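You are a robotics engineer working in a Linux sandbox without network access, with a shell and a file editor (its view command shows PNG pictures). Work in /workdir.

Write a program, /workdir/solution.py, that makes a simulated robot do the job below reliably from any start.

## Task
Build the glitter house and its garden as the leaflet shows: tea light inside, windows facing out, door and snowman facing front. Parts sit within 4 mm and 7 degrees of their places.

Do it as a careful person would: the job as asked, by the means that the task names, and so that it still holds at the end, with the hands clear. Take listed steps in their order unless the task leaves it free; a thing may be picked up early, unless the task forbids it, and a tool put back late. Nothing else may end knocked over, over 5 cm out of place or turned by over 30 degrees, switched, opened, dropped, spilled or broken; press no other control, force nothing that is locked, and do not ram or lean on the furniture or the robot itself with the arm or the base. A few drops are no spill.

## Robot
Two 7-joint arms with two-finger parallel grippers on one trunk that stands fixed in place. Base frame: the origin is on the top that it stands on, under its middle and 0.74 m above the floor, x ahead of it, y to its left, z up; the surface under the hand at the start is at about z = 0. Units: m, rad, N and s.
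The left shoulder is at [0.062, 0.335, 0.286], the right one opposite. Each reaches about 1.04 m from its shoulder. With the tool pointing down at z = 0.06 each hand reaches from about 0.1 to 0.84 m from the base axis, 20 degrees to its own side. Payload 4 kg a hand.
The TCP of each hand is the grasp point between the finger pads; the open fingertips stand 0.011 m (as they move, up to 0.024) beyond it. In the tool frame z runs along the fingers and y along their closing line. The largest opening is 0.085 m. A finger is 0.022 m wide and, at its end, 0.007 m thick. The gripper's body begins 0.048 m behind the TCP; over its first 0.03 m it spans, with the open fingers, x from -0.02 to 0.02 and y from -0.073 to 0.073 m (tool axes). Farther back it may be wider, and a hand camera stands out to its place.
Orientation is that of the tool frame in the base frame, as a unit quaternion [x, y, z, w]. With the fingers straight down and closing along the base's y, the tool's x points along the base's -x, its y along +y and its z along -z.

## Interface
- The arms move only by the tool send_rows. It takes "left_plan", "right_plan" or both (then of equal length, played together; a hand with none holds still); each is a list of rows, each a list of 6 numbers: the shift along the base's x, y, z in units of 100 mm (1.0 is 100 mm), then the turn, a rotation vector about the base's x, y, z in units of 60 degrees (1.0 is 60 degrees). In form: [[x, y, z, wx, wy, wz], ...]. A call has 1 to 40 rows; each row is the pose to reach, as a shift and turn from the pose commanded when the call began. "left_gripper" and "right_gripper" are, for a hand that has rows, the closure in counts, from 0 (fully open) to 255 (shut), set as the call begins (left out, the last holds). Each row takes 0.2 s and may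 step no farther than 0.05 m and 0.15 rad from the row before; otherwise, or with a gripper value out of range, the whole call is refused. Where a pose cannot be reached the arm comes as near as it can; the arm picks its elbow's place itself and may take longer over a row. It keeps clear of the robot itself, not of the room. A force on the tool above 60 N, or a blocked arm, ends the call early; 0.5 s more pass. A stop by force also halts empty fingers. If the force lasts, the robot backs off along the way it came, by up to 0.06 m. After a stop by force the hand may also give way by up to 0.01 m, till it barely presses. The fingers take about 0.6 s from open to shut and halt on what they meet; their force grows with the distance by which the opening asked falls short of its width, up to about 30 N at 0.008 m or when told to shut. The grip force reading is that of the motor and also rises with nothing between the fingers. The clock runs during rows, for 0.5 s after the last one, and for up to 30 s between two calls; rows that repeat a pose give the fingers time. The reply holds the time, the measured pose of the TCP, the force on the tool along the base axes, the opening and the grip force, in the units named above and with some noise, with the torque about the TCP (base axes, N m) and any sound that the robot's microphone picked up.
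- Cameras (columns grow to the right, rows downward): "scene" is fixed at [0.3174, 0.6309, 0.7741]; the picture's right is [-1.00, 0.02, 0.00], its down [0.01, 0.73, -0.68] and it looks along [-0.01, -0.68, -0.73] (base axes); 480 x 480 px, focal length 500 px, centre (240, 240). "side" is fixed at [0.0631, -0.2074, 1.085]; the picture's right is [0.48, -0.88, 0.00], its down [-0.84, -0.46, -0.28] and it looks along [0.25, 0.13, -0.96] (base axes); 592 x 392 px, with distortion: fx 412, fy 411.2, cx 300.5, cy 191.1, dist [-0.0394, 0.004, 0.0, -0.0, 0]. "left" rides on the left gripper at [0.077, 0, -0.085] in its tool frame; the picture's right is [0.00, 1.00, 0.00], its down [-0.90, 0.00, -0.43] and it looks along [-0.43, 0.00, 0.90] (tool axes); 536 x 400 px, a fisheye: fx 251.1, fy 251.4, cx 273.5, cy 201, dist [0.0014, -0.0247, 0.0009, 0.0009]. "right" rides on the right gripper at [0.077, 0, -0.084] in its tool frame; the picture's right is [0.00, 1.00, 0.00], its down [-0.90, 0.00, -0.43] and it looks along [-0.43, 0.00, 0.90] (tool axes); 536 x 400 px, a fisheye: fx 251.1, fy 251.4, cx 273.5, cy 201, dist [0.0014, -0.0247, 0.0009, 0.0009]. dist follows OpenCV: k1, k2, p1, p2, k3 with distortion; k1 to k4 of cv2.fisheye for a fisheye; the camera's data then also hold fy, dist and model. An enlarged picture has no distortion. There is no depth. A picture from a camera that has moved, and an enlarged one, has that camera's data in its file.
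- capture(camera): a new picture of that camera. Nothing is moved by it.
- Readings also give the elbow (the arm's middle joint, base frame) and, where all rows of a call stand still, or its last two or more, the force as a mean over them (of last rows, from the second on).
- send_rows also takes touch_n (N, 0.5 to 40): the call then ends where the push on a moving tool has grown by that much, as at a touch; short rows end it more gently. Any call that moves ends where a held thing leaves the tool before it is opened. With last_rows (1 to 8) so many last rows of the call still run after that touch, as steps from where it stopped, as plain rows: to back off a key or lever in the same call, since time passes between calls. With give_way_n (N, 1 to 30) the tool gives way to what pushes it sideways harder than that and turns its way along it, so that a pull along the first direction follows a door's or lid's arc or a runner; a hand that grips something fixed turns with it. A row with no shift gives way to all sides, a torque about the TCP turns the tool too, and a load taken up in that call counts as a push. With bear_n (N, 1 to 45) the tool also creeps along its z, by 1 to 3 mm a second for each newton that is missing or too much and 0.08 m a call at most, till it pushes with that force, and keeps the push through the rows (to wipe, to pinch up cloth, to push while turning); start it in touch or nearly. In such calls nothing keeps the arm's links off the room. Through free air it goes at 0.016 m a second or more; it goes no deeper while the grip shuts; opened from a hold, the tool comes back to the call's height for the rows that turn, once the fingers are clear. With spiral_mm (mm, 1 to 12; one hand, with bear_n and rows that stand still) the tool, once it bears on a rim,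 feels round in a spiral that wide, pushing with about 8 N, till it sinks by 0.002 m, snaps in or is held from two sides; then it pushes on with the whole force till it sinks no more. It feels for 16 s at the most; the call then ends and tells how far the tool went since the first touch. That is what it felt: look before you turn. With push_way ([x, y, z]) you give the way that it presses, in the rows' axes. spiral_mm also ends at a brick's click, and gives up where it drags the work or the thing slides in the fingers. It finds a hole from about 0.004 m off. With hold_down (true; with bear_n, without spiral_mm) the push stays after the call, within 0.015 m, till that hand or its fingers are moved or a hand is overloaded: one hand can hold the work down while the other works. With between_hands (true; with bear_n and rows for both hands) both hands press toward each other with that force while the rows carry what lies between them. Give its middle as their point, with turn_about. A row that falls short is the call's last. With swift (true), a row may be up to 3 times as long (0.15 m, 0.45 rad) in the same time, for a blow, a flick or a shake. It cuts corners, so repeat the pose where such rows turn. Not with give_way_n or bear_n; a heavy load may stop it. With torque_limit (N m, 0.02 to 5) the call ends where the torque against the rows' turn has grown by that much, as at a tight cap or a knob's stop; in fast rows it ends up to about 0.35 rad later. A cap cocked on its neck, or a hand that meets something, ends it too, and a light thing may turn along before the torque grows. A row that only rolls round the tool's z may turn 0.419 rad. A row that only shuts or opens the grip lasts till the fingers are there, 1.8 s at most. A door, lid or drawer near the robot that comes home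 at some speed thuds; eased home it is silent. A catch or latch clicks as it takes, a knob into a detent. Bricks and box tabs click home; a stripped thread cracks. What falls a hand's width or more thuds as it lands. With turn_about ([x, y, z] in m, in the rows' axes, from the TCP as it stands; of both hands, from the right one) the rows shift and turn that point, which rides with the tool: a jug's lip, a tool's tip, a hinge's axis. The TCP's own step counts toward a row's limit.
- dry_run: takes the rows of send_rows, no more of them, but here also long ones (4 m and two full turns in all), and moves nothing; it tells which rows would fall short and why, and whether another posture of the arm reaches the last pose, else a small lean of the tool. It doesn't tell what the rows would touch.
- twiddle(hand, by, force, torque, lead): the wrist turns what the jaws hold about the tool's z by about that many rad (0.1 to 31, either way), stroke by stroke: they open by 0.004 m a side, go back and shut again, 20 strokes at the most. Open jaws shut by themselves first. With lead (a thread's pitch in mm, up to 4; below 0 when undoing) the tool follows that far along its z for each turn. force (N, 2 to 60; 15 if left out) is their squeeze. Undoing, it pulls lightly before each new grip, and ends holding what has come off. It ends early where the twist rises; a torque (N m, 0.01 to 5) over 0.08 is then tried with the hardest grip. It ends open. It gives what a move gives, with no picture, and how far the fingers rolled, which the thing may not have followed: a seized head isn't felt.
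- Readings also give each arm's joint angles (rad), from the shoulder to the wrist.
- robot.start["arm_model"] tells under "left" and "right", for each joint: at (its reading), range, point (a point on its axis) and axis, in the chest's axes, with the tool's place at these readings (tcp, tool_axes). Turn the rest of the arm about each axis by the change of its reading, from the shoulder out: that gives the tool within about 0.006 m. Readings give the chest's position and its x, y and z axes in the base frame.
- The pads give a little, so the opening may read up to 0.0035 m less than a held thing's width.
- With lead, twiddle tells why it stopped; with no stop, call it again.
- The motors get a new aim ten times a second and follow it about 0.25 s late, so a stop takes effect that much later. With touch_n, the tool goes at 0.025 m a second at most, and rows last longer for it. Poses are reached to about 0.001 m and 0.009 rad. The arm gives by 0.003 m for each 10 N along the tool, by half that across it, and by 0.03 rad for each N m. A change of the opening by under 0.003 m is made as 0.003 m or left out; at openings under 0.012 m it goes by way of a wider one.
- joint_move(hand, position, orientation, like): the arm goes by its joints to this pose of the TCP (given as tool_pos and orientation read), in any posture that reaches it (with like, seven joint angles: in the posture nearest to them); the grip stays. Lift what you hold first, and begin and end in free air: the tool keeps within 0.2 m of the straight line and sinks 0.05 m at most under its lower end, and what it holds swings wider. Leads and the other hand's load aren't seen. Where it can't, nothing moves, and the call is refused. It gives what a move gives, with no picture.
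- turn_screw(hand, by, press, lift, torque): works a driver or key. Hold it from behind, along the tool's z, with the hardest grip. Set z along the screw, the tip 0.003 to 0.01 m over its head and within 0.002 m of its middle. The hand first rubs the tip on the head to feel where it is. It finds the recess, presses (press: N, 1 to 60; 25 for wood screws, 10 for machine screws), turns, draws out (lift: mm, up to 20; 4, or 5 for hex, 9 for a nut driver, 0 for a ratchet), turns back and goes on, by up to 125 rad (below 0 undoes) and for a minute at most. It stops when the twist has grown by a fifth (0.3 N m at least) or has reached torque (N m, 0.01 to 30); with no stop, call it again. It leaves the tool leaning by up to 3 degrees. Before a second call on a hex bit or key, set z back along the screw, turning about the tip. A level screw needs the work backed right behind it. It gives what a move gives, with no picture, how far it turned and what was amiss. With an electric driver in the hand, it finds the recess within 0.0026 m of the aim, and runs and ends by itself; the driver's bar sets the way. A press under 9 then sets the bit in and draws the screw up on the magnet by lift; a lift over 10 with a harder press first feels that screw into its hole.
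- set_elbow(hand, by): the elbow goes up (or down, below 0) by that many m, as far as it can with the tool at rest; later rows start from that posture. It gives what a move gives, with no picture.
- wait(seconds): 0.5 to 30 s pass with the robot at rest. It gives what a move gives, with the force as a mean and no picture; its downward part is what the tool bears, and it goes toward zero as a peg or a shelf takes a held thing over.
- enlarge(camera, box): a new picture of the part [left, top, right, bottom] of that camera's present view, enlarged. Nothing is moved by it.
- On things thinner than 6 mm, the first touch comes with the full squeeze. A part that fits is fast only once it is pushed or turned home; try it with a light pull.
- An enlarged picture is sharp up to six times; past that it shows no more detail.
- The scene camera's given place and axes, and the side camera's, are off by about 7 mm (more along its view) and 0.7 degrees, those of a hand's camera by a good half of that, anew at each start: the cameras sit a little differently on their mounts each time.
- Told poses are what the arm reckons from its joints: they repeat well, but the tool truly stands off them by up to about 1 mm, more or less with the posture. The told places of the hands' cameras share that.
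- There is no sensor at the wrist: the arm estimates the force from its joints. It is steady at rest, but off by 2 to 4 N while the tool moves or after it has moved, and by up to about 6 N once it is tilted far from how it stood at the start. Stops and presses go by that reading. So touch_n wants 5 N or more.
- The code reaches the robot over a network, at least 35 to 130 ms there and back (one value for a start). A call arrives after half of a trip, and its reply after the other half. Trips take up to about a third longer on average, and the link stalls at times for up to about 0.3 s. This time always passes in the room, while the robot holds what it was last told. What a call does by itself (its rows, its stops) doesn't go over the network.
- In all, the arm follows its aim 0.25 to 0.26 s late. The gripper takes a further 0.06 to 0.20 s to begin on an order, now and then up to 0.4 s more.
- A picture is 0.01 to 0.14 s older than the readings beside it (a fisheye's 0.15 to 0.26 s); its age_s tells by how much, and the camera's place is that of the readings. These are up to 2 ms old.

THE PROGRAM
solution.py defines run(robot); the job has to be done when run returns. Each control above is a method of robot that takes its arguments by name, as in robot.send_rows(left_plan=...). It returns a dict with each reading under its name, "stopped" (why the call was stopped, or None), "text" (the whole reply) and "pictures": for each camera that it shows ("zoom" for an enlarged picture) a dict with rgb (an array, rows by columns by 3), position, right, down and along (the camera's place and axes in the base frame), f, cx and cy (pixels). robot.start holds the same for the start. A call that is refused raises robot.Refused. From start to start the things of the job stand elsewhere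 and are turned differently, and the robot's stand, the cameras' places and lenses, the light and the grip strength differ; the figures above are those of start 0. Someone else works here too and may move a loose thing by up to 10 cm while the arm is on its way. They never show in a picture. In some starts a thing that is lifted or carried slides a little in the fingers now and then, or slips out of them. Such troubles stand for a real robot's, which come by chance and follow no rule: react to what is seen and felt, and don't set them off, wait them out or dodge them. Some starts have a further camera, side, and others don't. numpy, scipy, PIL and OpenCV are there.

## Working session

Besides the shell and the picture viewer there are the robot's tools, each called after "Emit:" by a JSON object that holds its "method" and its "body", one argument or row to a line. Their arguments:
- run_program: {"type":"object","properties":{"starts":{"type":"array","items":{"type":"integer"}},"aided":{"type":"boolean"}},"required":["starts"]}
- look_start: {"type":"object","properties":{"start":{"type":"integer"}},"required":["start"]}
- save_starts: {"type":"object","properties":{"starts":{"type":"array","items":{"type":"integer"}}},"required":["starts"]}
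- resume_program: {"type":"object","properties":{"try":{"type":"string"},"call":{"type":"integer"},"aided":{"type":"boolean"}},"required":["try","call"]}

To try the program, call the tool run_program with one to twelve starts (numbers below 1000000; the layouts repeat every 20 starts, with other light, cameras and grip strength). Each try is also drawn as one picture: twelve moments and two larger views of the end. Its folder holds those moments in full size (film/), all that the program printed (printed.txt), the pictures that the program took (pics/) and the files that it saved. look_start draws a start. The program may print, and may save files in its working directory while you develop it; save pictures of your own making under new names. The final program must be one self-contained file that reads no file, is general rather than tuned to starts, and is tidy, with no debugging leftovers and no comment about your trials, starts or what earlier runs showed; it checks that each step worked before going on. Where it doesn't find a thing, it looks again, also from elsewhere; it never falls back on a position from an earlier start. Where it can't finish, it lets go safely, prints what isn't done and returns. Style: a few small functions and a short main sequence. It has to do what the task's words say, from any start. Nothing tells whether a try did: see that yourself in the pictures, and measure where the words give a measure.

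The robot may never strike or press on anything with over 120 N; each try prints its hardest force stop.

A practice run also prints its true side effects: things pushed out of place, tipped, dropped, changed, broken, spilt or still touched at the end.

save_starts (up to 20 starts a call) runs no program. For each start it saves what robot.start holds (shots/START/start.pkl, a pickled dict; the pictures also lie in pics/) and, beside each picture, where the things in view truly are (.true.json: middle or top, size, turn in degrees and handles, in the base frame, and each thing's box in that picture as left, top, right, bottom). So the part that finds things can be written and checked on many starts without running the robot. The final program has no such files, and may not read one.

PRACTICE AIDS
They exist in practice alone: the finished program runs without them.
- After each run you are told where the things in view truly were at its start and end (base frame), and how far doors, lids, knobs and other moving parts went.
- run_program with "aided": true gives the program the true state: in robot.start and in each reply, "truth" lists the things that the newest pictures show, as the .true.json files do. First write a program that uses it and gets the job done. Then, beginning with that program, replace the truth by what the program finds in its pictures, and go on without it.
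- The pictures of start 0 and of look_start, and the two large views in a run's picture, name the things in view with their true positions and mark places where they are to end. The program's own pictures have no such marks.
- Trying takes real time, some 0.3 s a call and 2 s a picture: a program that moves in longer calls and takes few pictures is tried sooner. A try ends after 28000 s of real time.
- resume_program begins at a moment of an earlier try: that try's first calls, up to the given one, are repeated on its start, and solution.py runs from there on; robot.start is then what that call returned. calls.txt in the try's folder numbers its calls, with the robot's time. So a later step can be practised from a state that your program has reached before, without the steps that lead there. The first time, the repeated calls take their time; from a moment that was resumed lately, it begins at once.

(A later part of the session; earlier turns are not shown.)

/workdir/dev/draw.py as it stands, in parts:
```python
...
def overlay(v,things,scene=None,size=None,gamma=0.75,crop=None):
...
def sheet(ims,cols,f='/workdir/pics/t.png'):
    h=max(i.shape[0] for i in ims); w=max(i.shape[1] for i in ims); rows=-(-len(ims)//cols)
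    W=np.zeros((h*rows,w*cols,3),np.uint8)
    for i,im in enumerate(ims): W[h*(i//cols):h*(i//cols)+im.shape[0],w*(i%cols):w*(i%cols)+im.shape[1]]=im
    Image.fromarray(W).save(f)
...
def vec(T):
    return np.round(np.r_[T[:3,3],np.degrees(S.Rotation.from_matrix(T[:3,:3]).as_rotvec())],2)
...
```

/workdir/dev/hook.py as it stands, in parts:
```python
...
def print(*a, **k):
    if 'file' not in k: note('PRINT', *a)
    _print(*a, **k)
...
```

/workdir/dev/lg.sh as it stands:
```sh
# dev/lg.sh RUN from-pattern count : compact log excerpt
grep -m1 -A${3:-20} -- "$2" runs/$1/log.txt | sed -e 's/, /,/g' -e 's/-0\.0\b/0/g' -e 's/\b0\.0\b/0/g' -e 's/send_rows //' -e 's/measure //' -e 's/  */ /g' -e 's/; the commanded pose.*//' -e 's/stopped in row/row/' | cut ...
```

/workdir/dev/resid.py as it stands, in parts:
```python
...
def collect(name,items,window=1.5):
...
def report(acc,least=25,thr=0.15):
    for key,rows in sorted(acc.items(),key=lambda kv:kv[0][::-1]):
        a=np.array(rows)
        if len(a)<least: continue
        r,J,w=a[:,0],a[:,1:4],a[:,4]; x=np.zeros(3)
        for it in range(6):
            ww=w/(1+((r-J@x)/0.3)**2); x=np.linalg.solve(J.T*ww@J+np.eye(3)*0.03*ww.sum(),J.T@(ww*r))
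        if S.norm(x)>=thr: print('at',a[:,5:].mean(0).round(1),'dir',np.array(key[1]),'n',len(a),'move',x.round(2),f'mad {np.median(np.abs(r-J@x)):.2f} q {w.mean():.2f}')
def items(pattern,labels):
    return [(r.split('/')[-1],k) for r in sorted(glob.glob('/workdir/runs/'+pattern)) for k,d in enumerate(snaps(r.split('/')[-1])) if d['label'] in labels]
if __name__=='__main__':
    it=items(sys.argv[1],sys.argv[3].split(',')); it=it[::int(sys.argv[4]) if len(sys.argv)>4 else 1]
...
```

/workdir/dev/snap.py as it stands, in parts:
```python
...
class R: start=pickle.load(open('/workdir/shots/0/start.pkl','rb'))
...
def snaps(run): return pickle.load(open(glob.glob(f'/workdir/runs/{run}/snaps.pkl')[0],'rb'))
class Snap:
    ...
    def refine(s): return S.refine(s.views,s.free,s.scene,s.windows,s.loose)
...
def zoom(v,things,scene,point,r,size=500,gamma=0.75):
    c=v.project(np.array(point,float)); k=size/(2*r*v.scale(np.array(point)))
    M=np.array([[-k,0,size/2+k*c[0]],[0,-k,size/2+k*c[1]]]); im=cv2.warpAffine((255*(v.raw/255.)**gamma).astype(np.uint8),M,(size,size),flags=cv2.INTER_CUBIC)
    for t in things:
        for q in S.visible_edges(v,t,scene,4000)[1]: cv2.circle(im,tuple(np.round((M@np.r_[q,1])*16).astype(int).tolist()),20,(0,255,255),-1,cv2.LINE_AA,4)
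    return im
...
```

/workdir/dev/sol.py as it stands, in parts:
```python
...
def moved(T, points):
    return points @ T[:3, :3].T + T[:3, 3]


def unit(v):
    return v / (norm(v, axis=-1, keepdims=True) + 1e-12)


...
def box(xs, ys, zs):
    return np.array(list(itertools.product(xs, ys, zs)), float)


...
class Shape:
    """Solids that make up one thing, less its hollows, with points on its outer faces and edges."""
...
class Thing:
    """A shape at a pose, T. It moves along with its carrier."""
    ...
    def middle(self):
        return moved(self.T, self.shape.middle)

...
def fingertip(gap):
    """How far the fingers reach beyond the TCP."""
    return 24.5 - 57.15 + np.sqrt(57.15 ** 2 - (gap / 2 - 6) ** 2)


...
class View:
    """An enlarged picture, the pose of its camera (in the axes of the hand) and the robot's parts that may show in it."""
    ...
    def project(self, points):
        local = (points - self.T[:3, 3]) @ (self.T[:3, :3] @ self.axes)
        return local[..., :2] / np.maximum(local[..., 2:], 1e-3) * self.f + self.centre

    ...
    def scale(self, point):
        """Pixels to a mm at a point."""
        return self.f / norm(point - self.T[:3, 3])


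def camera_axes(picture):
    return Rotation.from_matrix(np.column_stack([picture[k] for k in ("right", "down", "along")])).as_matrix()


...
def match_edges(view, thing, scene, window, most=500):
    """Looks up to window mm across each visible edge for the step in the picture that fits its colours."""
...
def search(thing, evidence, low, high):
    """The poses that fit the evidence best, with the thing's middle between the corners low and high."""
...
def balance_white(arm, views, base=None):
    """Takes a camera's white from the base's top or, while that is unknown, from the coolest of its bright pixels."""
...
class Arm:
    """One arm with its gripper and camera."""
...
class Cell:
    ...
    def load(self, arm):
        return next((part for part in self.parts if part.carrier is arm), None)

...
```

```bash
cd /workdir/dev; cat > relerr.py <<'E'
import re,glob,sys,numpy as np
from collections import defaultdict
acc=defaultdict(list)
for f in sorted(sum((glob.glob(f'/workdir/runs/{p}*/log.txt') for p in sys.argv[1:]),[])):
    run=f.split('/')[-2]; per=defaultdict(list)
    for l in open(f):
        m=re.search(r'#(\d+) measure (?:.*\| )?([a-z ]+) (\d\.\d\d) true(\[.*?\]) \| ([a-z ]+) (\d\.\d\d) d\[.*?\] true(\[.*?\]).*seat(\[.*?\])',l)
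        if m and eval(m[8])[2]>10: per[m[5]].append(np.r_[np.subtract(eval(m[7]),eval(m[4])),eval(m[4]),float(m[6]),int(m[1])])
    for n,a in per.items(): a=np.array(a)[:4]; acc[n].append(f"{run[9:]}#{int(a[0,7])}:{np.round(a[:,:3].mean(0),1).tolist()}".replace(' ',''))
for n,a in acc.items(): print(f'{n[:12]:12s}',*a)
E
python3 relerr.py 013
```

```text
tea light    1#10:[-0.2,0.6,1.4] 13#10:[0.4,0.2,2.1] 3#10:[-0.4,-0.8,1.4] 8#10:[0.0,-0.4,1.2]
back wall    1#15:[0.3,-1.8,1.9] 13#14:[0.0,0.3,0.5] 3#14:[0.1,-0.7,1.4] 7#14:[-0.4,0.0,0.2] 8#14:[-0.1,-0.8,1.0]
door wall    1#59:[0.4,1.5,1.1] 13#18:[0.4,0.3,0.7] 3#19:[0.0,0.1,1.4] 7#18:[-0.8,-1.0,1.8] 8#27:[0.1,1.0,0.9]
left wall    1#64:[-0.1,-0.3,0.6] 13#23:[-0.0,-0.4,0.9] 3#23:[-0.8,-0.6,1.1] 7#29:[0.8,-2.0,1.9] 8#35:[-0.0,0.2,0.9]
right wall   1#70:[-0.4,1.5,0.7] 13#29:[0.3,0.5,0.6] 3#32:[-0.7,-0.9,1.5] 7#41:[0.9,-1.4,1.7] 8#40:[-0.9,-0.2,1.1]
roof         1#77:[0.1,0.6,0.4] 13#36:[-0.2,0.5,0.6] 3#38:[0.9,-0.7,0.3] 7#53:[1.8,-0.1,1.1] 8#47:[-0.4,-1.0,0.6]
left green t 1#86:[0.7,0.6,0.1] 13#41:[1.0,0.2,0.8] 3#42:[0.5,-0.5,1.0] 7#62:[-0.6,-0.1,1.0] 8#51:[0.0,0.3,0.9]
right green  1#92:[1.7,-0.2,2.0] 13#45:[-1.0,4.2,-0.4] 3#47:[-0.2,-0.2,0.8] 7#66:[0.2,-0.5,1.0] 8#56:[0.6,-0.1,0.3]
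left teal tr 1#99:[-0.4,0.9,0.5] 3#52:[-0.0,-0.2,-0.2] 7#71:[0.1,0.2,1.1] 8#60:[-1.1,0.2,-0.3]
right teal t 1#105:[-0.4,0.2,-0.9] 3#59:[0.4,0.2,-0.2] 7#78:[-0.4,-0.1,-0.6] 8#66:[-0.3,-0.9,-0.2]
street lamp  1#112:[0.0,0.9,2.0] 3#68:[-0.1,0.0,0.7] 7#84:[0.2,-0.4,1.2] 8#72:[-1.0,0.1,0.7]
snowman body 1#116:[0.7,0.2,0.9] 3#72:[0.0,-0.2,1.6] 7#91:[-0.2,-0.5,0.8]
snowman head 3#76:[0.1,0.2,-0.1] 7#96:[-0.3,0.1,0.0]
left fence   3#80:[0.1,-0.3,1.1] 7#100:[-0.4,-1.8,1.3]
right fence  3#84:[0.0,1.7,0.8] 7#108:[0.3,1.2,0.9]
```

```bash
cd /workdir/dev; export OMP_NUM_THREADS=1; cat > r2.py <<'E'
from resid import *
import re
def its(name,most=24):
    out=[]
    for f in sorted(glob.glob('/workdir/runs/01[123]*/log.txt')):
        run=f.split('/')[-2]; L=[k for k,d in enumerate(snaps(run)) if d['label'] in('measure','check') and name in d['free'][-1][0]]
        out+=[(run,k) for k in L[:5]]
    return [out[i] for i in np.unique(np.linspace(0,len(out)-1,most).astype(int))]
if __name__=='__main__':
  for n in sys.argv[1:]:
    print('==',n); report(collect(n,its(n),2.0),30,0.25)
E
(python3 r2.py fence lamp > /tmp/a.txt 2>&1 &  python3 r2.py "back wall" "left wall" green > /tmp/b.txt 2>&1; wait); cat /tmp/a.txt /tmp/b.txt | sed -e 's/  */ /g' | cut -c1-110
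```

```text
== fence
at [-11.6 -1.5 43.5] dir [-0.62 0. 0.78] n 71 move [ 0.85 -0.05 0.68] mad 0.23 q 0.57
at [-11.7 1.5 43.5] dir [-0.62 0. 0.78] n 72 move [ 0.66 -0.02 0.53] mad 0.63 q 0.41
at [ 2.1 -1.5 43.4] dir [-0.62 0. 0.78] n 68 move [ 0.93 -0.04 0.75] mad 0.20 q 0.55
at [ 2. 1.5 43.4] dir [-0.62 0. 0.78] n 73 move [0.65 0.01 0.52] mad 0.43 q 0.42
at [15.7 -1.5 43.5] dir [-0.62 0. 0.78] n 72 move [ 0.93 -0.06 0.74] mad 0.22 q 0.57
at [15.7 1.5 43.5] dir [-0.62 0. 0.78] n 60 move [ 0.6 -0.05 0.48] mad 0.61 q 0.53
at [29.3 -1.5 43.5] dir [-0.62 0. 0.78] n 47 move [ 0.88 -0.01 0.7 ] mad 0.23 q 0.47
at [29.4 1.5 43.5] dir [-0.62 0. 0.78] n 51 move [0.92 0.03 0.74] mad 0.22 q 0.48
at [43. -1.5 43.5] dir [-0.62 0. 0.78] n 48 move [ 0.92 -0.03 0.73] mad 0.21 q 0.41
at [43. 1.5 43.5] dir [-0.62 0. 0.78] n 51 move [ 0.97 -0.12 0.77] mad 0.21 q 0.49
at [-45. 1.5 22.1] dir [0. 0. 1.] n 274 move [-0.01 0.38 0. ] mad 0.49 q 0.38
at [-13.7 -0. 46. ] dir [0. 1. 0.] n 40 move [ 0.31 -0. 0.64] mad 0.84 q 0.38
at [-9.7 0. 41. ] dir [0. 1. 0.] n 34 move [ 0.26 -0. 0.22] mad 0.71 q 0.44
at [ 0. 0.1 46. ] dir [0. 1. 0.] n 34 move [ 0.41 -0. 1.02] mad 0.60 q 0.31
at [13.7 0. 46. ] dir [0. 1. 0.] n 36 move [0.71 0. 1.31] mad 0.61 q 0.36
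at [27.3 -0. 46. ] dir [0. 1. 0.] n 35 move [0.7 0. 1.28] mad 0.47 q 0.37
at [41. 0. 46.] dir [0. 1. 0.] n 33 move [ 0.51 -0. 1.47] mad 0.57 q 0.28
at [-15.7 -1.5 43.5] dir [0.62 0. 0.78] n 68 move [-0.52 -0.06 0.41] mad 0.50 q 0.55
at [-15.7 1.5 43.5] dir [0.62 0. 0.78] n 70 move [-0.82 0.08 0.65] mad 0.25 q 0.48
at [-2. -1.5 43.5] dir [0.62 0. 0.78] n 66 move [-0.47 -0.29 0.37] mad 0.38 q 0.47
at [-2. 1.5 43.5] dir [0.62 0. 0.78] n 80 move [-0.39 -0.07 0.31] mad 0.46 q 0.36
at [11.7 -1.5 43.6] dir [0.62 0. 0.78] n 80 move [-0.66 -0.34 0.52] mad 0.38 q 0.49
at [11.7 1.5 43.5] dir [0.62 0. 0.78] n 81 move [-0.41 -0.21 0.33] mad 0.35 q 0.38
at [25.3 -1.5 43.5] dir [0.62 0. 0.78] n 72 move [-0.53 0.01 0.42] mad 0.63 q 0.43
at [25.3 1.5 43.5] dir [0.62 0. 0.78] n 64 move [-0.35 0.03 0.28] mad 0.50 q 0.38
at [38.5 1.5 42.9] dir [0.62 0. 0.78] n 48 move [-0.5 0.02 0.4 ] mad 0.45 q 0.38
== lamp
at [-5. -5. 14.5] dir [0. 0. 1.] n 342 move [0.39 0.25 0. ] mad 0.22 q 0.72
at [ 2.5 -2.5 42. ] dir [0. 0. 1.] n 775 move [ 0.19 -0.3 -0. ] mad 0.29 q 0.62
at [-10. 0.5 83. ] dir [0. 1. 0.] n 112 move [ 0.21 -0. 1.21] mad 0.14 q 0.48
at [-8. -0.1 67. ] dir [0. 1. 0.] n 98 move [ 0.36 0. -0.32] mad 0.21 q 0.48
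at [-5. -0.3 26. ] dir [0. 1. 0.] n 229 move [0.24 0. 0.08] mad 0.21 q 0.71
at [-2.5 0. 26. ] dir [0. 1. 0.] n 35 move [-0.12 -0. -0.39] mad 0.17 q 0.68
at [-2. 0. 93.] dir [0. 1. 0.] n 117 move [0.42 0. 0.19] mad 0.30 q 0.58
at [ 2. 0. 93.] dir [0. 1. 0.] n 116 move [-0.41 -0. 0.14] mad 0.44 q 0.52
at [10. -0. 83.] dir [0. 1. 0.] n 333 move [ 0.12 -0. 1.5 ] mad 0.25 q 0.38
at [ 0.8 -10. 83. ] dir [1. 0. 0.] n 85 move [0. 0.58 0.86] mad 0.03 q 0.48
at [ 0.4 -8. 67. ] dir [1. 0. 0.] n 133 move [-0. 0.29 -0.25] mad 0.08 q 0.62
at [ 0. -5. 0.] dir [1. 0. 0.] n 60 move [-0. 0.58 0.04] mad 0.62 q 0.76
at [ 0. -2.5 26. ] dir [1. 0. 0.] n 60 move [ 0. -0.17 -0.58] mad 0.33 q 0.67
at [ 0. -2. 93.] dir [1. 0. 0.] n 122 move [-0. 0.25 0.18] mad 0.34 q 0.54
at [-0. 2. 93.] dir [1. 0. 0.] n 115 move [ 0. -0.43 0.4 ] mad 0.30 q 0.57
at [ 0. 2.5 26. ] dir [1. 0. 0.] n 65 move [ 0. -0.13 -0.59] mad 0.49 q 0.66
at [0. 5. 0.] dir [1. 0. 0.] n 50 move [-0. 0.28 0.09] mad 0.22 q 0.76
at [ 0.2 5. 26. ] dir [1. 0. 0.] n 341 move [ 0. -0.22 0.32] mad 0.19 q 0.74
at [ 0.1 10. 83. ] dir [1. 0. 0.] n 139 move [ 0. -0.53 1.02] mad 0.15 q 0.54
at [-2.5 -2.5 61.6] dir [0. 0. 1.] n 32 move [-0.07 -0.51 0. ] mad 0.25 q 0.52
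at [-2.5 2.5 61.8] dir [0. 0. 1.] n 30 move [-0.26 0.14 0. ] mad 0.18 q 0.46
at [ 2.5 -2.5 61.9] dir [0. 0. 1.] n 67 move [ 0.24 -0.27 0. ] mad 0.17 q 0.48
== back wall
at [-13. -1.5 44.8] dir [0. 0. 1.] n 170 move [-0.05 -0.27 0. ] mad 0.37 q 0.32
at [13. -1.5 44.8] dir [0. 0. 1.] n 322 move [0.18 0.37 0. ] mad 0.32 q 0.32
at [27. -1.5 44.9] dir [0. 0. 1.] n 143 move [-0.13 -0.64 0. ] mad 0.31 q 0.40
at [-45. 0. 0.] dir [0. 1. 0.] n 42 move [-0.07 -0. -0.34] mad 0.30 q 0.63
at [ 0. -0.1 119. ] dir [0. 1. 0.] n 37 move [ 0.33 0. -0.06] mad 0.34 q 0.37
at [45. -0. 74.] dir [0. 1. 0.] n 44 move [0.14 0. 0.3 ] mad 0.34 q 0.50
== left wall
at [-30. -0. 72.] dir [0. 1. 0.] n 61 move [ 0.24 -0. 0.08] mad 0.80 q 0.53
== green
at [22.6 -1.5 50. ] dir [-0.41 0. 0.91] n 129 move [ 0.35 -0.02 0.16] mad 0.08 q 0.52
at [-23.5 0. 48. ] dir [0. 1. 0.] n 30 move [-0.39 -0. 0.05] mad 0.11 q 0.58
at [-21.7 0. 52. ] dir [0. 1. 0.] n 60 move [-0.48 -0. -0.25] mad 0.25 q 0.46
at [ -1.8 -0.1 102. ] dir [0. 1. 0.] n 35 move [-0.46 0. -2.06] mad 0.48 q 0.29
at [18. 0. 74.] dir [0. 1. 0.] n 52 move [-0.04 0. -0.25] mad 0.21 q 0.43
at [21.7 0. 52. ] dir [0. 1. 0.] n 44 move [ 0.2 -0. 0.29] mad 0.12 q 0.50
at [23.5 -0. 48. ] dir [0. 1. 0.] n 77 move [ 0.34 0. -0.17] mad 0.27 q 0.40
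at [-17.5 -1.5 61.6] dir [0.4 0. 0.92] n 278 move [-0.24 0. 0.11] mad 0.16 q 0.32
at [-22.6 -1.5 50. ] dir [0.41 0. 0.91] n 60 move [-0.49 0. 0.22] mad 0.14 q 0.40
at [-22.6 1.5 50. ] dir [0.41 0. 0.91] n 69 move [-0.27 0.07 0.12] mad 0.12 q 0.57
at [ 2.6 1.5 52. ] dir [1. 0. 0.] n 356 move [-0. -0.01 -0.34] mad 0.10 q 0.40
```

```bash
cd /workdir/dev; export OMP_NUM_THREADS=1; cat > mktruth.py <<'E'
# recover the true middles for measure snaps of run 013 (with the models of that run)
from snap import *
from snap import snaps
import re
from multiprocessing import Pool
def one(run):
    out={}; cnt={}
    for l in open(f'/workdir/runs/{run}/log.txt'):
        m=re.search(r'#(\d+) measure (?:.*\| )?([a-z ]+) (\d\.\d\d) true(\[.*?\]) \| ([a-z ]+) (\d\.\d\d) d\[.*?\] true(\[.*?\]).*seat(\[.*?\])',l)
        if not m or int(m[1]) in out or eval(m[8])[2]<10: continue
        cnt[m[5]]=cnt.get(m[5],0)+1
        if cnt[m[5]]>2: continue
        s=Snap(run,int(m[1])); s.refine(); a,b=s.by[m[2]],s.by[m[5]]
        mid=lambda t:S.moved(t.T,t.shape.middle*((0,0,1) if 'head' in t.name else 1))
        out[int(m[1])]={a.name:np.round(mid(a)+eval(m[4])),b.name:np.round(mid(b)+eval(m[7]))}
    return out
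runs=['013_start1','013_start13','013_start3','013_start7','013_start8']
with Pool(2) as p: T=dict(zip(runs,p.map(one,runs)))
pickle.dump(T,open('truth013.pkl','wb')); print({r:len(t) for r,t in T.items()}); print(T['013_start7'][29])
E
time python3 mktruth.py 2>&1 | tail -3; grep -h "calibrate" ../runs/013_*/log.txt | cut -c1-200; cat ../shots/0/pics/*scene.true.json | head -c 2500
```

```text
{'013_start1': 22, '013_start13': 13, '013_start3': 23, '013_start7': 25, '013_start8': 19}
{'base': array([309.,  18.,  13.]), 'left wall': array([339.,  60., 129.])}
  49   74.2 #0 calibrate base 0.84 d[0.3, -0.7, 0.0, 0.0, 0.0, -0.7] true[1.1, 0.2, 0.1] y-80.0/-80 t0/0.0
  49   74.2 #0 calibrate base 0.84 d[0.1, 0.0, 0.0, 0.0, 0.0, -0.0] true[1.0, 0.3, 0.1] y-80.0/-80 t0/0.0
  49   84.9 #0 calibrate base 0.89 d[2.2, -0.6, 0.0, 0.0, 0.0, -0.1] true[-0.2, 1.3, 0.1] y-86.0/-86 t0/0.0
  49   84.9 #0 calibrate base 0.88 d[0.0, -0.0, 0.0, 0.0, 0.0, -0.0] true[-0.2, 1.3, 0.1] y-86.0/-86 t0/0.0
  49   82.0 #0 calibrate base 0.85 d[-0.8, -0.2, 0.0, 0.0, 0.0, 0.1] true[0.4, 0.2, 0.1] y-91.0/-91 t0/0.0
  49   82.0 #0 calibrate base 0.84 d[-0.0, -0.0, 0.0, 0.0, 0.0, 0.0] true[0.4, 0.2, 0.1] y-91.0/-91 t0/0.0
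  49   80.7 #0 calibrate base 0.79 d[-1.7, -0.2, 0.0, 0.0, 0.0, 0.8] true[-0.6, -0.1, 0.1] y-90.0/-90 t0/0.0
  49   80.7 #0 calibrate base 0.79 d[-0.1, -0.2, 0.0, 0.0, 0.0, -0.0] true[-0.4, -0.2, 0.1] y-90.0/-90 t0/0.0
  49   82.3 #0 calibrate base 0.88 d[-1.6, 0.9, 0.0, 0.0, 0.0, -0.4] true[0.2, -0.4, 0.1] y-81.0/-81 t0/0.0
  49   82.3 #0 calibrate base 0.86 d[-0.2, 0.1, 0.0, 0.0, 0.0, -0.0] true[0.2, -0.7, 0.1] y-81.0/-81 t0/0.0
{"time_s": 0.0, "things": [{"name": "snowy base", "centre": [0.369, -0.046, 0.013], "size": [0.28, 0.17, 0.026], "yaw": -99.0, "tilt": 0, "foot_top_z": [0.0, 0.026], "box": [153, 200, 260, 315]}, {"name": "battery tea light", "centre": [0.305, 0.155, 0.037], "size": [0.038, 0.038, 0.037], "yaw": 0.0, "tilt": 0, "foot_top_z": [0.018, 0.055], "box": [234, 319, 256, 342]}, {"name": "door wall", "centre": [0.365, 0.303, 0.066], "size": [0.09, 0.011, 0.119], "yaw": -84.0, "tilt": 0, "foot_top_z": [0.006, 0.125], "box": [201, 369, 212, 445]}, {"name": "back wall", "centre": [0.421, 0.309, 0.066], "size": [0.09, 0.003, 0.119], "yaw": -84.0, "tilt": 0, "foot_top_z": [0.006, 0.125], "box": [165, 373, 176, 449]}, {"name": "side wall", "centre": [0.381, 0.192, 0.042], "size": [0.06, 0.003, 0.072], "yaw": -84.0, "tilt": 0, "foot_top_z": [0.006, 0.078], "box": [197, 318, 204, 369]}, {"name": "side wall", "centre": [0.433, 0.198, 0.042], "size": [0.06, 0.003, 0.072], "yaw": -84.0, "tilt": 0, "foot_top_z": [0.006, 0.078], "box": [166, 321, 173, 373]}, {"name": "house roof", "centre": [0.394, -0.459, 0.049], "size": [0.104, 0.088, 0.081], "yaw": 74.0, "tilt": 11, "foot_top_z": [0.0, 0.099], "box": [181, 110, 225, 149]}, {"name": "green tree half", "centre": [0.234, -0.289, 0.057], "size": [0.058, 0.003, 0.102], "yaw": -82.0, "tilt": 0, "foot_top_z": [0.006, 0.108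], "box": [267, 141, 273, 178]}, {"name": "teal tree half", "centre": [0.345, -0.274, 0.057], "size": [0.058, 0.003, 0.102], "yaw": -82.0, "tilt": 0, "foot_top_z": [0.006, 0.108], "box": [220, 146, 225, 183]}, {"name": "green tree half", "centre": [0.29, -0.282, 0.057], "size": [0.058, 0.003, 0.102], "yaw": -82.0, "tilt": 0, "foot_top_z": [0.006, 0.108], "box": [244, 143, 249, 181]}, {"name": "teal tree half", "centre": [0.401, -0.267, 0.057], "size": [0.058, 0.003, 0.102], "yaw": -82.0, "tilt": 0, "foot_top_z": [0.006, 0.108], "box": [196, 154, 201, 186]}, {"name": "picket fence", "centre": [0.255, 0.291, 0.029], "size": [0.09, 0.003, 0.046], "yaw": -84.0, "tilt": 0, "foot_top_z": [0.006, 0.052], "box": [273, 371, 286, 435]}, {"name": "picket fence", "centre": [0.31, 0.297, 0.029], "size": [0.09, 0.003, 0.046], "yaw": -84.0, "tilt": 0, "foot_top_z": [0.006, 0.052], "box": [240, 375, 250, 440]}, {"name": "snowman body", "centre": [0.125, -0.416, 0.025], "size": [0.03, 0.03, 0.049], "yaw": 94.0, "tilt": 0, "foot_top_z": [0.0, 0.049], "box": [303, 131, 315, 148]}, {"name": "snowman head", "centre": [0.143, -0.38, 0.
real	0m27.911s
user	0m44.877s
sys	0m4.532s
```

```bash
cd /workdir/dev; export OMP_NUM_THREADS=1; cat > r3.py <<'E'
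from resid import *
TR=pickle.load(open('truth013.pkl','rb'))
it=[(r,k) for r in TR for k in list(TR[r])[:14:2] if 'base' in TR[r][k]]
report(collect('base',it,2.0),40,0.2)
E
python3 r3.py 2>&1 | sed -e 's/  */ /g' | cut -c1-110 | head -70
```

```text
at [-123.3 -70. 18.8] dir [0. 1. 0.] n 47 move [-0.34 -0. 0.19] mad 0.15 q 0.81
at [-32.7 -70. 18.8] dir [0. 1. 0.] n 43 move [ 0.3 -0. -0.17] mad 0.17 q 0.80
at [-75.3 -85. 0. ] dir [1. 0. 0.] n 45 move [-0. 0.6 0.41] mad 0.04 q 0.69
at [-89.7 -71.8 18.8] dir [1. 0. 0.] n 1148 move [-0. -0.19 0.26] mad 0.20 q 0.82
at [-72.2 -34.3 18.8] dir [1. 0. 0.] n 191 move [-0. -0.2 0.19] mad 0.19 q 0.81
at [-100. 26.7 18.8] dir [1. 0. 0.] n 48 move [-0. -0.21 0.07] mad 0.23 q 0.78
at [-96.1 85. 0. ] dir [1. 0. 0.] n 336 move [-0. 0.02 0.26] mad 0.09 q 0.52
at [18.2 45.9 25.8] dir [-0.61 0.79 0. ] n 41 move [-0.36 -0.27 -0.76] mad 0.19 q 0.28
at [-140. 85. 10.] dir [0. 0. 1.] n 56 move [ 0.17 -0.58 -0. ] mad 0.63 q 0.65
at [140. 85. 10.] dir [0. 0. 1.] n 87 move [ 0.04 -0.42 0. ] mad 0.43 q 0.63
at [-45.3 -2. 18.8] dir [0. 1. 0.] n 56 move [-0.24 -0. 0.08] mad 0.25 q 0.69
at [ -8.8 -85. 0. ] dir [1. 0. 0.] n 161 move [0. 0.58 0.49] mad 0.06 q 0.68
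at [ -8.1 -71.8 18.8] dir [1. 0. 0.] n 851 move [ 0. -0.13 0.21] mad 0.12 q 0.81
at [-2.9 -3.8 18.8] dir [1. 0. 0.] n 915 move [ 0. -0.14 0.21] mad 0.14 q 0.68
at [ 6.3 1.7 18.8] dir [1. 0. 0.] n 87 move [ 0. -0.25 0.03] mad 0.27 q 0.62
at [ 3.2 85. 0. ] dir [1. 0. 0.] n 898 move [0. 0.04 0.36] mad 0.14 q 0.52
at [45.3 66. 18.8] dir [0. 1. 0.] n 45 move [ 0.19 -0. 0.09] mad 0.29 q 0.53
at [ 90.5 -71.8 18.8] dir [1. 0. 0.] n 928 move [ 0. -0.1 0.2] mad 0.14 q 0.80
at [ 68.1 -33.3 18.8] dir [1. 0. 0.] n 159 move [-0. -0.15 0.14] mad 0.15 q 0.80
at [100. 47.3 18.8] dir [1. 0. 0.] n 48 move [-0. 0.16 -0.17] mad 0.13 q 0.76
at [95.3 85. 0. ] dir [1. 0. 0.] n 472 move [-0. -0.02 0.39] mad 0.13 q 0.51
```

```bash
cd /workdir/dev; export OMP_NUM_THREADS=1; python3 snap.py 013_start7 29 013_start1:15 2>&1 | tail -3
```

```text
measure [0.77 0.5 ]
measure [0.69 0.94]
```

View /workdir/pics/t.png

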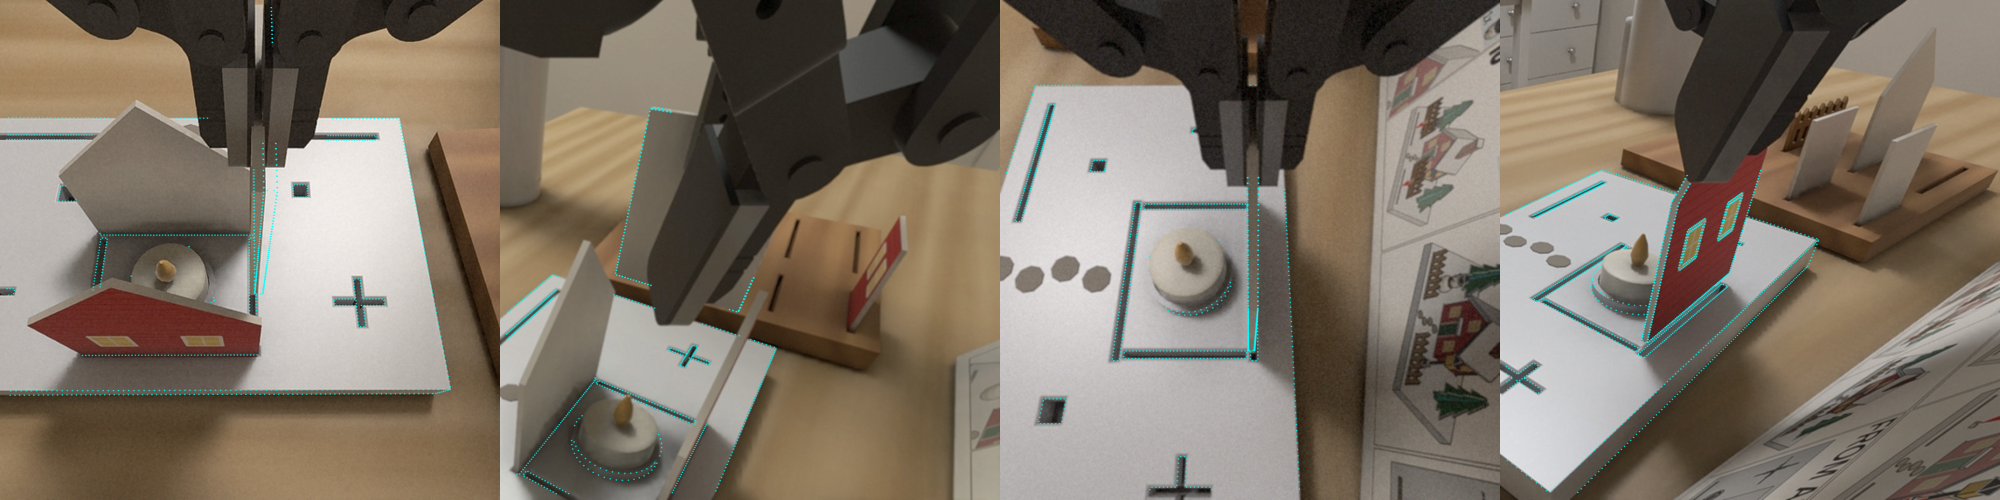

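```bash
cd /workdir/dev; export OMP_NUM_THREADS=1; cat > z.py <<'E'
from snap import *
s=Snap('013_start7',29); print([vec(S.inv(v.told)@v.T) for v in s.views]); f=s.by['left wall']; b=s.by['base']; v=s.views[0]
ims=[zoom(v,[f],s.scene,f.middle(),45,500)]
print(s.refine()); print([vec(S.inv(v.told)@v.T) for v in s.views])
ims+=[zoom(v,[f],s.scene,f.middle(),45,500),zoom(v,[],s.scene,f.middle(),45,500)]
sheet(ims,3)
E
python3 z.py 2>&1 | tail; bash lg.sh 2>/dev/null; cd ..; bash dev/lg.sh 013_start7 "choose left wall" 16 220
```

```text
[array([1.57, 6.52, 8.72, 0.77, 0.3 , 0.17]), array([ 0.76, -0.44,  3.94,  0.07, -0.48,  0.28])]
[np.float64(0.7730829420970265), np.float64(0.5)]
[array([1.48, 5.95, 8.57, 0.79, 0.27, 0.21]), array([ 1.22, -0.7 ,  4.72,  0.11, -0.35,  0.26])]
 203 349.8 choose left wall left on base lean 0/0 grip [0,0,63.0]
 206 352.6 #28 check wall rack 0.85 | left wall 0.96 d[-1.8,2.9,0,-0.4,0,-0.5] true[-2.5,-2.1,0] y-86.0/-87 t0/0.4
 210 358.0 left gap 2.6 F [-2.4,-0.2,-0.1] z 82.3 
 211 359.5 pick left wall
 217 369.7 #29 base 0.76 true[-1.1,1.3,0.7] | left wall 0.55 d[1.1,0,-2.1,0,0,0] true[0.2,-0.4,2.4] y179.0/180 t0/0.3 seat[3.1,-1.3,84.1,0.3,0.1,-0.2]
 221 372.0 #30 base 0.75 true[-1.2,1.5,0.8] | left wall 0.59 d[0.2,0,-0.4,0,0.2,0] true[-0.2,-0.7,2.6] y180.0/-180 t0/0.8 seat[-0.6,0,85.9,-0.1,0.6,0.3]
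 224 379.6 left gap 2.6 F [-0.7,-0.3,-0.3] z 102.8 
 226 379.6 #31 base 0.61 true[-1.2,1.4,0.8] | left wall 0.86 d[-0.5,0,-0.1,0,-0.2,0] true[-0.3,-0.4,3.1] y180.0/-180 t0/0.4 seat[0.4,-0.6,17.4,-0.2,-0.5,0.5]
 229 383.5 left gap 2.6 F [-0.7,0.6,0.1] z 97.3 row 5 (left hand): the force on the tool changed by as much as was asked
 231 383.5 #32 base 0.61 true[-1.0,1.6,0.8] | left wall 0.70 d[0.3,0,0,0,-0.3,0] true[-1.0,-0.7,2.6] y180.0/180 t0/0.3 seat[0.3,-0.1,11.9,-0.2,-0.1,0]
 234 385.1 #33 base 0.64 true[-0.7,1.4,0.7] | left wall 0.83 d[0.1,0,0.3,0,0,0] true[-0.6,-0.6,2.8] y180.0/180 t0/0.3 seat[0.3,0.2,17.7,-0.2,0,0]
 237 388.9 left gap 2.6 F [-0.2,0,0.6] z 97.2 row 4 (left hand): the force on the tool changed by as much as was asked
 239 388.9 #34 base 0.58 true[-1.0,1.9,0.7] | left wall 0.67 d[0.1,0,-0.3,0,-0.2,0] true[-0.3,-0.7,2.7] y180.0/180 t0/0.2 seat[1.1,-0.3,11.8,0,-0.3,0]
 242 390.5 #35 base 0.67 true[-0.6,1.6,0.8] | left wall 0.82 d[0.2,0,0,0,0.1,0] true[-0.5,-0.5,2.8] y180.0/180 t0/0.1 seat[0.4,0.2,17.8,0.1,-0.2,0]
 245 394.2 left gap 2.6 F [0.4,-0.6,0.5] z 97.2 row 4 (left hand): the force on the tool changed by as much as was asked
 247 394.2 #36 base 0.58 true[-0.8,1.9,0.7] | left wall 0.82 d[-0.2,0,0,0,0,0] true[-0.8,-0.9,2.7] y179.0/179 t0/0.1 seat[0.3,0.6,11.8,0,-0.2,-0.3]
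 250 395.7 #37 base 0.67 true[-0.9,1.9,0.4] | left wall 0.82 d[-0.3,0,0.3,0,0,0] true[-0.9,-0.5,2.3] y179.0/179 t0/0.1 seat[0.4,0.9,18.0,0,-0.2,-0.2]
```

View /workdir/pics/t.png

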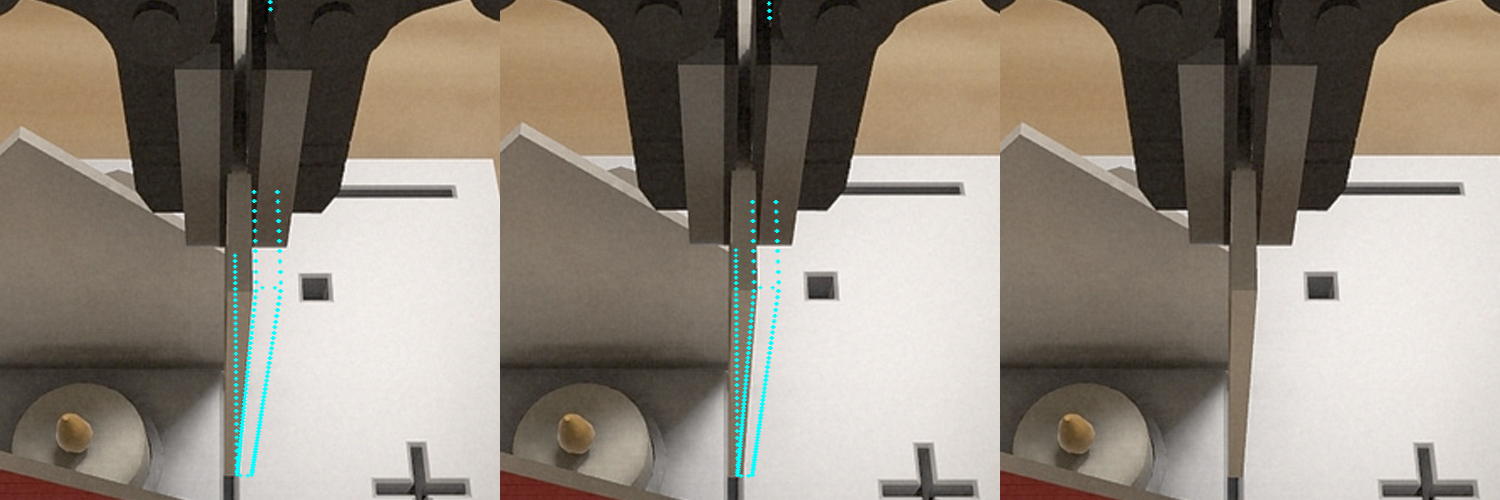

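```bash
cd /workdir/dev; export OMP_NUM_THREADS=1; cat > z.py <<'E'
from draw import *
import pickle
ims=[]
for st in (0,7):
    p=pickle.load(open(f'/workdir/shots/{st}/start.pkl','rb'))['pictures']['left']
    if not ims: print({k:v for k,v in p.items() if k!='rgb'})
    im=(255*(p['rgb']/255.)**0.7).astype(np.uint8)[::-1,::-1]
    ims.append(cv2.resize(im[70:260,110:420],None,fx=2.5,fy=2.5,interpolation=cv2.INTER_CUBIC))
sheet(ims,2)
E
python3 z.py 2>&1 | tail
```

```text
{'position': array([0.3789, 0.057 , 0.3475]), 'right': array([-0.0048,  1.    , -0.0013]), 'down': array([0.9016, 0.0048, 0.4326]), 'along': array([ 0.4326,  0.001 , -0.9016]), 'f': 251.1, 'cx': 273.5, 'cy': 201.0, 'fy': 251.4, 'dist': array([ 0.0014, -0.0247,  0.0009,  0.0009]), 'model': 'fisheye', 'age_s': 0.167}
```

View /workdir/pics/t.png

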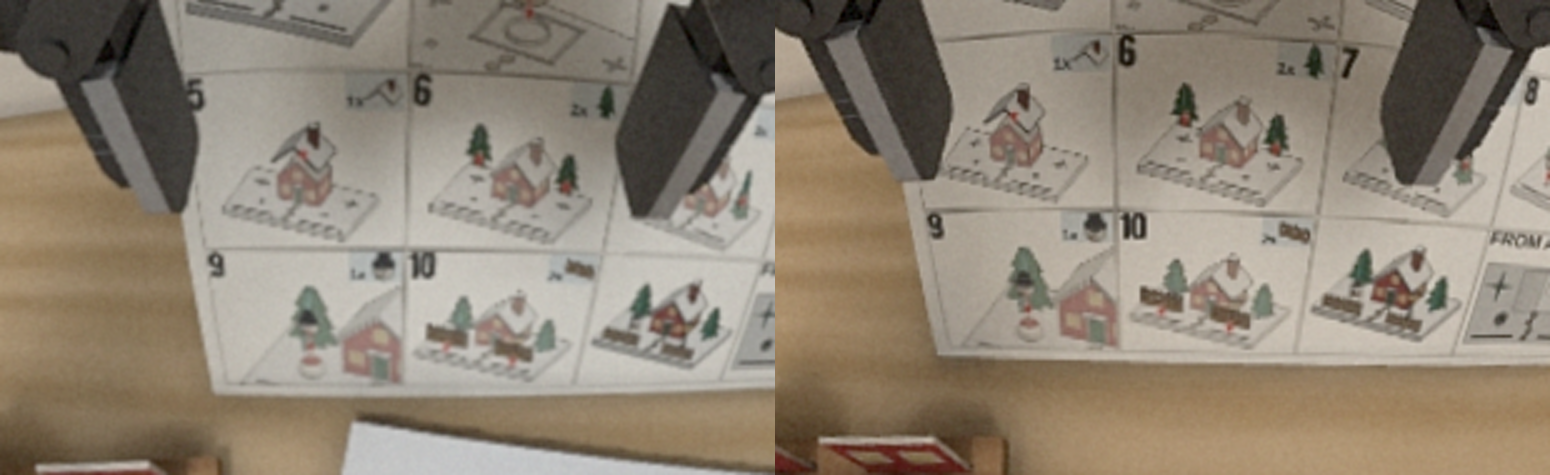

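```bash
cd /workdir/dev; export OMP_NUM_THREADS=1; cat > pads.py <<'E'
from resid import *
def pad_shape(gap,thick=7.0,hw=11,dz=0,dy=0):
    inner,tip=gap/2+dy,S.fingertip(gap)+dz
    pieces=[(S.BLACK,S.box((-hw,hw),(inner,inner+thick),(tip-37.5,tip))),(S.ROBOT,S.box((-12,12),(inner+thick-.5,inner+14),(tip-45,tip-5))),(S.ROBOT,S.box((-19,19),(inner-1,inner+20),(tip-70,tip-35)))]
    return S.Shape([(c,p*(1,s,1)) for c,p in pieces for s in(1,-1)],1.5)
def start_view(st,side):
    class Q: start=pickle.load(open(f'/workdir/shots/{st}/start.pkl','rb'))
    arm=S.Arm(Q,side); p=dict(arm.lens); C=S.camera_axes(p); z=S.unit(S.moved(arm.T,np.array([0,0,-2.]))-np.array(p['position'])*1000)
    x=S.unit(C[:,0]-z*(C[:,0]@z)); R=np.column_stack([x,np.cross(z,x),z]); f=460; K=np.array([[f,0,265],[0,f,265],[0,0,1.]])
    m=cv2.fisheye.initUndistortRectifyMap(np.array([[p['f'],0,p['cx']],[0,p['fy'],p['cy']],[0,0,1.]]),p['dist'],R.T@C,K,(530,530),cv2.CV_32FC1)
    p.update(rgb=cv2.remap(p['rgb'],*m,cv2.INTER_CUBIC),f=f,cx=265,cy=265,right=R[:,0],down=R[:,1],along=R[:,2])
    v=S.View(p,arm,[]); S.balance_white(arm,[v]); return v,arm
if __name__=='__main__':
    ims=[]; D=[]; acc=defaultdict(list)
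    for st in range(20):
        for side in('left','right'):
            v,arm=start_view(st,side); t=S.Thing('pads',pad_shape(arm.gap),arm.T)
            sh=S.refine([v],[(t,np.zeros(6))],[],(12,8,4,2,1,.6),[([v],(6,6,6,.4,.4,.4))]); d=vec(S.inv(v.told)@v.T); D.append(np.r_[vec(S.inv(arm.T)@v.T@S.inv(v.told)@arm.T),sh])
            if st in(0,7,13): ims.append(overlay(v,[t],[t],500)[130:370])
            p,m,n,q=S.match_edges(v,t,[t],1.2,3000); r=np.sum((m-v.project(S.moved(t.T,p)))*n,1)/v.scale(t.middle())
    D=np.array(D); print(D[[0,1,14,15,26,27]].round(2)); print('mean',D.mean(0).round(2),'std',D.std(0).round(2),'min share',np.sort(D[:,6])[:8].round(2)); sheet(ims,3)
E
python3 pads.py 2>&1 | tail -12
```

```text
[[-4.05  6.47  1.23 -0.12 -0.02 -0.    0.61]
 [ 3.24  3.78 -5.62 -0.08 -0.05  0.02  0.65]
 [ 2.02  2.47  8.41  0.16  0.07 -0.13  0.81]
 [-2.09 -1.06  3.16 -0.07 -0.01  0.03  0.8 ]
 [-3.77  5.69  2.74  0.    0.   -0.08  0.67]
 [-3.21 -0.65  0.5   0.11 -0.05  0.03  0.71]]
mean [-1.04  0.5   0.49  0.03 -0.   -0.03  0.7 ] std [3.12 2.89 4.21 0.11 0.03 0.06 0.1 ] min share [0.55 0.55 0.55 0.56 0.57 0.58 0.58 0.59]
```

View /workdir/pics/t.png

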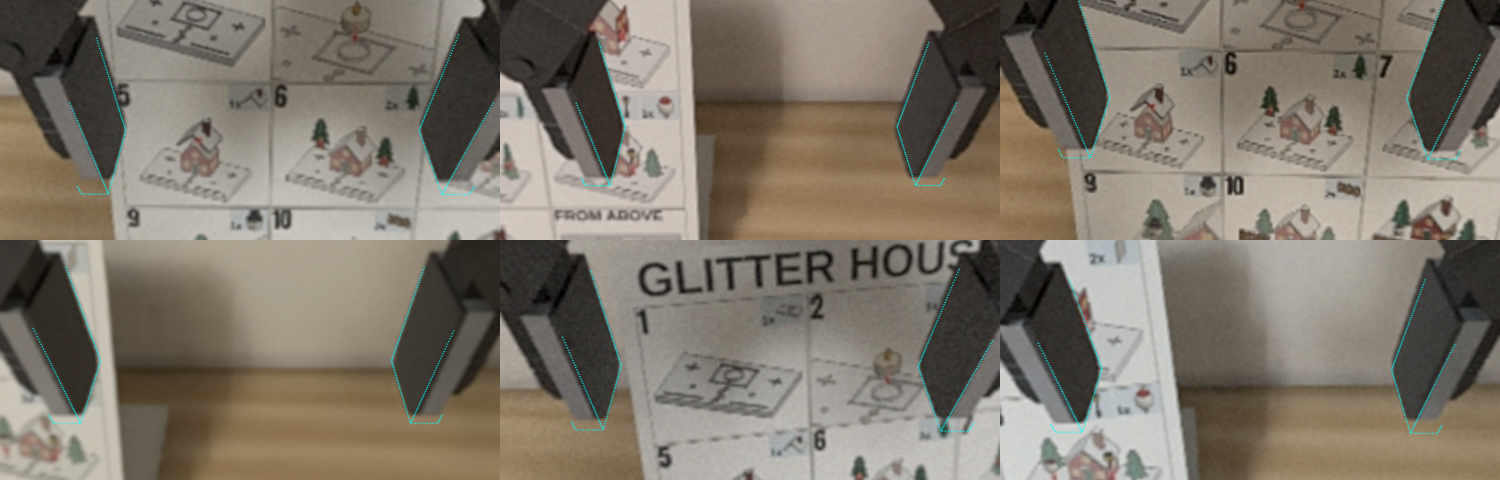

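```bash
cd /workdir/dev; export OMP_NUM_THREADS=1; cat > pads2.py <<'E'
from pads import *
def pad_shape(gap,b=1.2,thick=7.5,hw=11,dz=0,dy=0):
    inner,tip=gap/2+dy,S.fingertip(gap)+dz
    pad=np.array([(x,inner+y,z) for x,y in((-hw,0),(hw-2,0),(hw,b),(hw,thick),(-hw,thick)) for z in(tip-37.5,tip)])
    pieces=[(S.BLACK,pad),(S.ROBOT,S.box((-12,12),(inner+thick-.5,inner+14),(tip-45,tip-5))),(S.ROBOT,S.box((-19,19),(inner-1,inner+20),(tip-70,tip-35)))]
    return S.Shape([(c,p*(1,s,1)) for c,p in pieces for s in(1,-1)],1.5)
if __name__=='__main__':
  V=[start_view(st,side) for st in range(20) for side in('left','right')]
  for P in (dict(b=1.2),dict(b=1.6),dict(b=2.0),dict(b=1.2,hw=10.5),dict(b=1.6,hw=10.5),dict(b=1.2,dy=-.4),dict(b=1.2,dy=.4)):
    D=[];ims=[]
    for v,arm in V:
        v.local=v.told; t=S.Thing('pads',pad_shape(arm.gap,**P),arm.T)
        sh=S.refine([v],[(t,np.zeros(6))],[],(12,8,4,2,1,.6),[([v],(6,6,6,.4,.4,.4))])
        p,m,n,q=S.match_edges(v,t,[t],1.2,3000); r=np.sum((m-v.project(S.moved(t.T,p)))*n,1)/v.scale(t.middle()); tipe=(np.abs(p[:,0]-11)<.6)&(p[:,2]>10.9)
        D.append(np.r_[vec(S.inv(v.told)@v.T)[:3],sh,np.mean(np.exp(-.5*(r/.2)**2)),np.median(r[tipe]*np.sign(n[tipe,1]))])
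        if P=={'b':1.2} and len(D) in(1,15,27): ims.append(overlay(v,[t],[t],500)[130:370])
    D=np.array(D); print(P,'mean',D.mean(0).round(2),'std',D.std(0).round(2),'min share',np.sort(D[:,3])[:4].round(2),D[14,:3])
    if ims: sheet(ims,3)
E
python3 pads2.py 2>&1 | tail -12
```

```text
{'b': 1.2} mean [-0.22  0.41  0.34  0.83  0.71  0.03] std [2.93 2.76 4.32 0.03 0.06 0.4 ] min share [0.75 0.75 0.77 0.8 ] [1.72 2.51 8.33]
{'b': 1.6} mean [0.16 0.38 0.34 0.82 0.65 0.14] std [2.92 2.8  4.34 0.03 0.06 0.44] min share [0.7  0.76 0.77 0.77] [2.07 2.48 8.33]
{'b': 2.0} mean [-0.23  0.37  0.37  0.79  0.71 -0.06] std [2.95 2.8  4.33 0.03 0.05 0.41] min share [0.69 0.74 0.75 0.75] [1.87 2.52 8.38]
{'b': 1.2, 'hw': 10.5} mean [-0.15  0.41  0.49  0.73  0.54  0.29] std [3.06 2.8  4.17 0.08 0.05 0.52] min share [0.53 0.56 0.58 0.59] [2.43 2.53 8.36]
{'b': 1.6, 'hw': 10.5} mean [0.04 0.45 0.54 0.84 0.66 0.61] std [2.95 2.8  4.22 0.03 0.06 0.48] min share [0.76 0.8  0.8  0.81] [1.92 2.44 8.35]
{'b': 1.2, 'dy': -0.4} mean [-0.91  0.38  1.21  0.83  0.71  0.01] std [2.9  2.73 4.3  0.02 0.05 0.37] min share [0.75 0.75 0.8  0.8 ] [1.   2.44 9.11]
{'b': 1.2, 'dy': 0.4} mean [ 0.47  0.44 -0.44  0.83  0.69  0.02] std [2.95 2.8  4.24 0.03 0.06 0.39] min share [0.75 0.76 0.79 0.79] [2.39 2.56 7.54]
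```

```bash
cd /workdir/dev; export OMP_NUM_THREADS=1
python3 - <<'E'
import numpy as np,cv2
im=np.load('/tmp/base_avg.npy'); K=6
sub=im[(91+5)*K:(91+84)*K,(146-16)*K:(146+16)*K]; lo,hi=np.percentile(sub,[15,85]); m=(sub<(lo+hi)/2).astype(np.uint8)
n,l,st,c=cv2.connectedComponentsWithStats(m)
for i in range(1,n):
    if st[i,4]>2000: print(np.round([c[i,0]/K-16,-5-c[i,1]/K,np.sqrt(st[i,4]/np.pi)/K,st[i,2]/K,st[i,3]/K],2))
E
cat > z.py <<'E'
from snap import *
ims=[]
s=Snap('013_start8',72); s.refine(); f=s.by['street lamp']; b=s.by['base']
for v in s.views: ims.append(zoom(v,[f],s.scene,f.middle(),55,500))
s=Snap('013_start3',85); s.refine(); b=s.by['base']; ims.append(zoom(s.views[1],[],s.scene,S.moved(b.T,np.array([10,-58,20.])),28,500))
s=Snap('013_start13',45); s.refine(); f=s.by['right green tree half']; b=s.by['base']
for v in s.views: ims.append(overlay(v,[f,b],s.scene,500))
s=Snap('013_start3',47); s.refine(); f=s.by['right green tree half']; ims.append(zoom(s.views[1],[f],s.scene,f.middle(),60,500))
sheet(ims,3)
E
python3 z.py 2>&1 | tail
```

```text
[  3.12 -17.81   7.77  15.67  15.5 ]
[ -2.86 -35.8    7.71  15.5   15.5 ]
[  3.13 -53.79   7.68  15.5   15.33]
[ -2.88 -71.79   7.62  15.33  15.33]
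```

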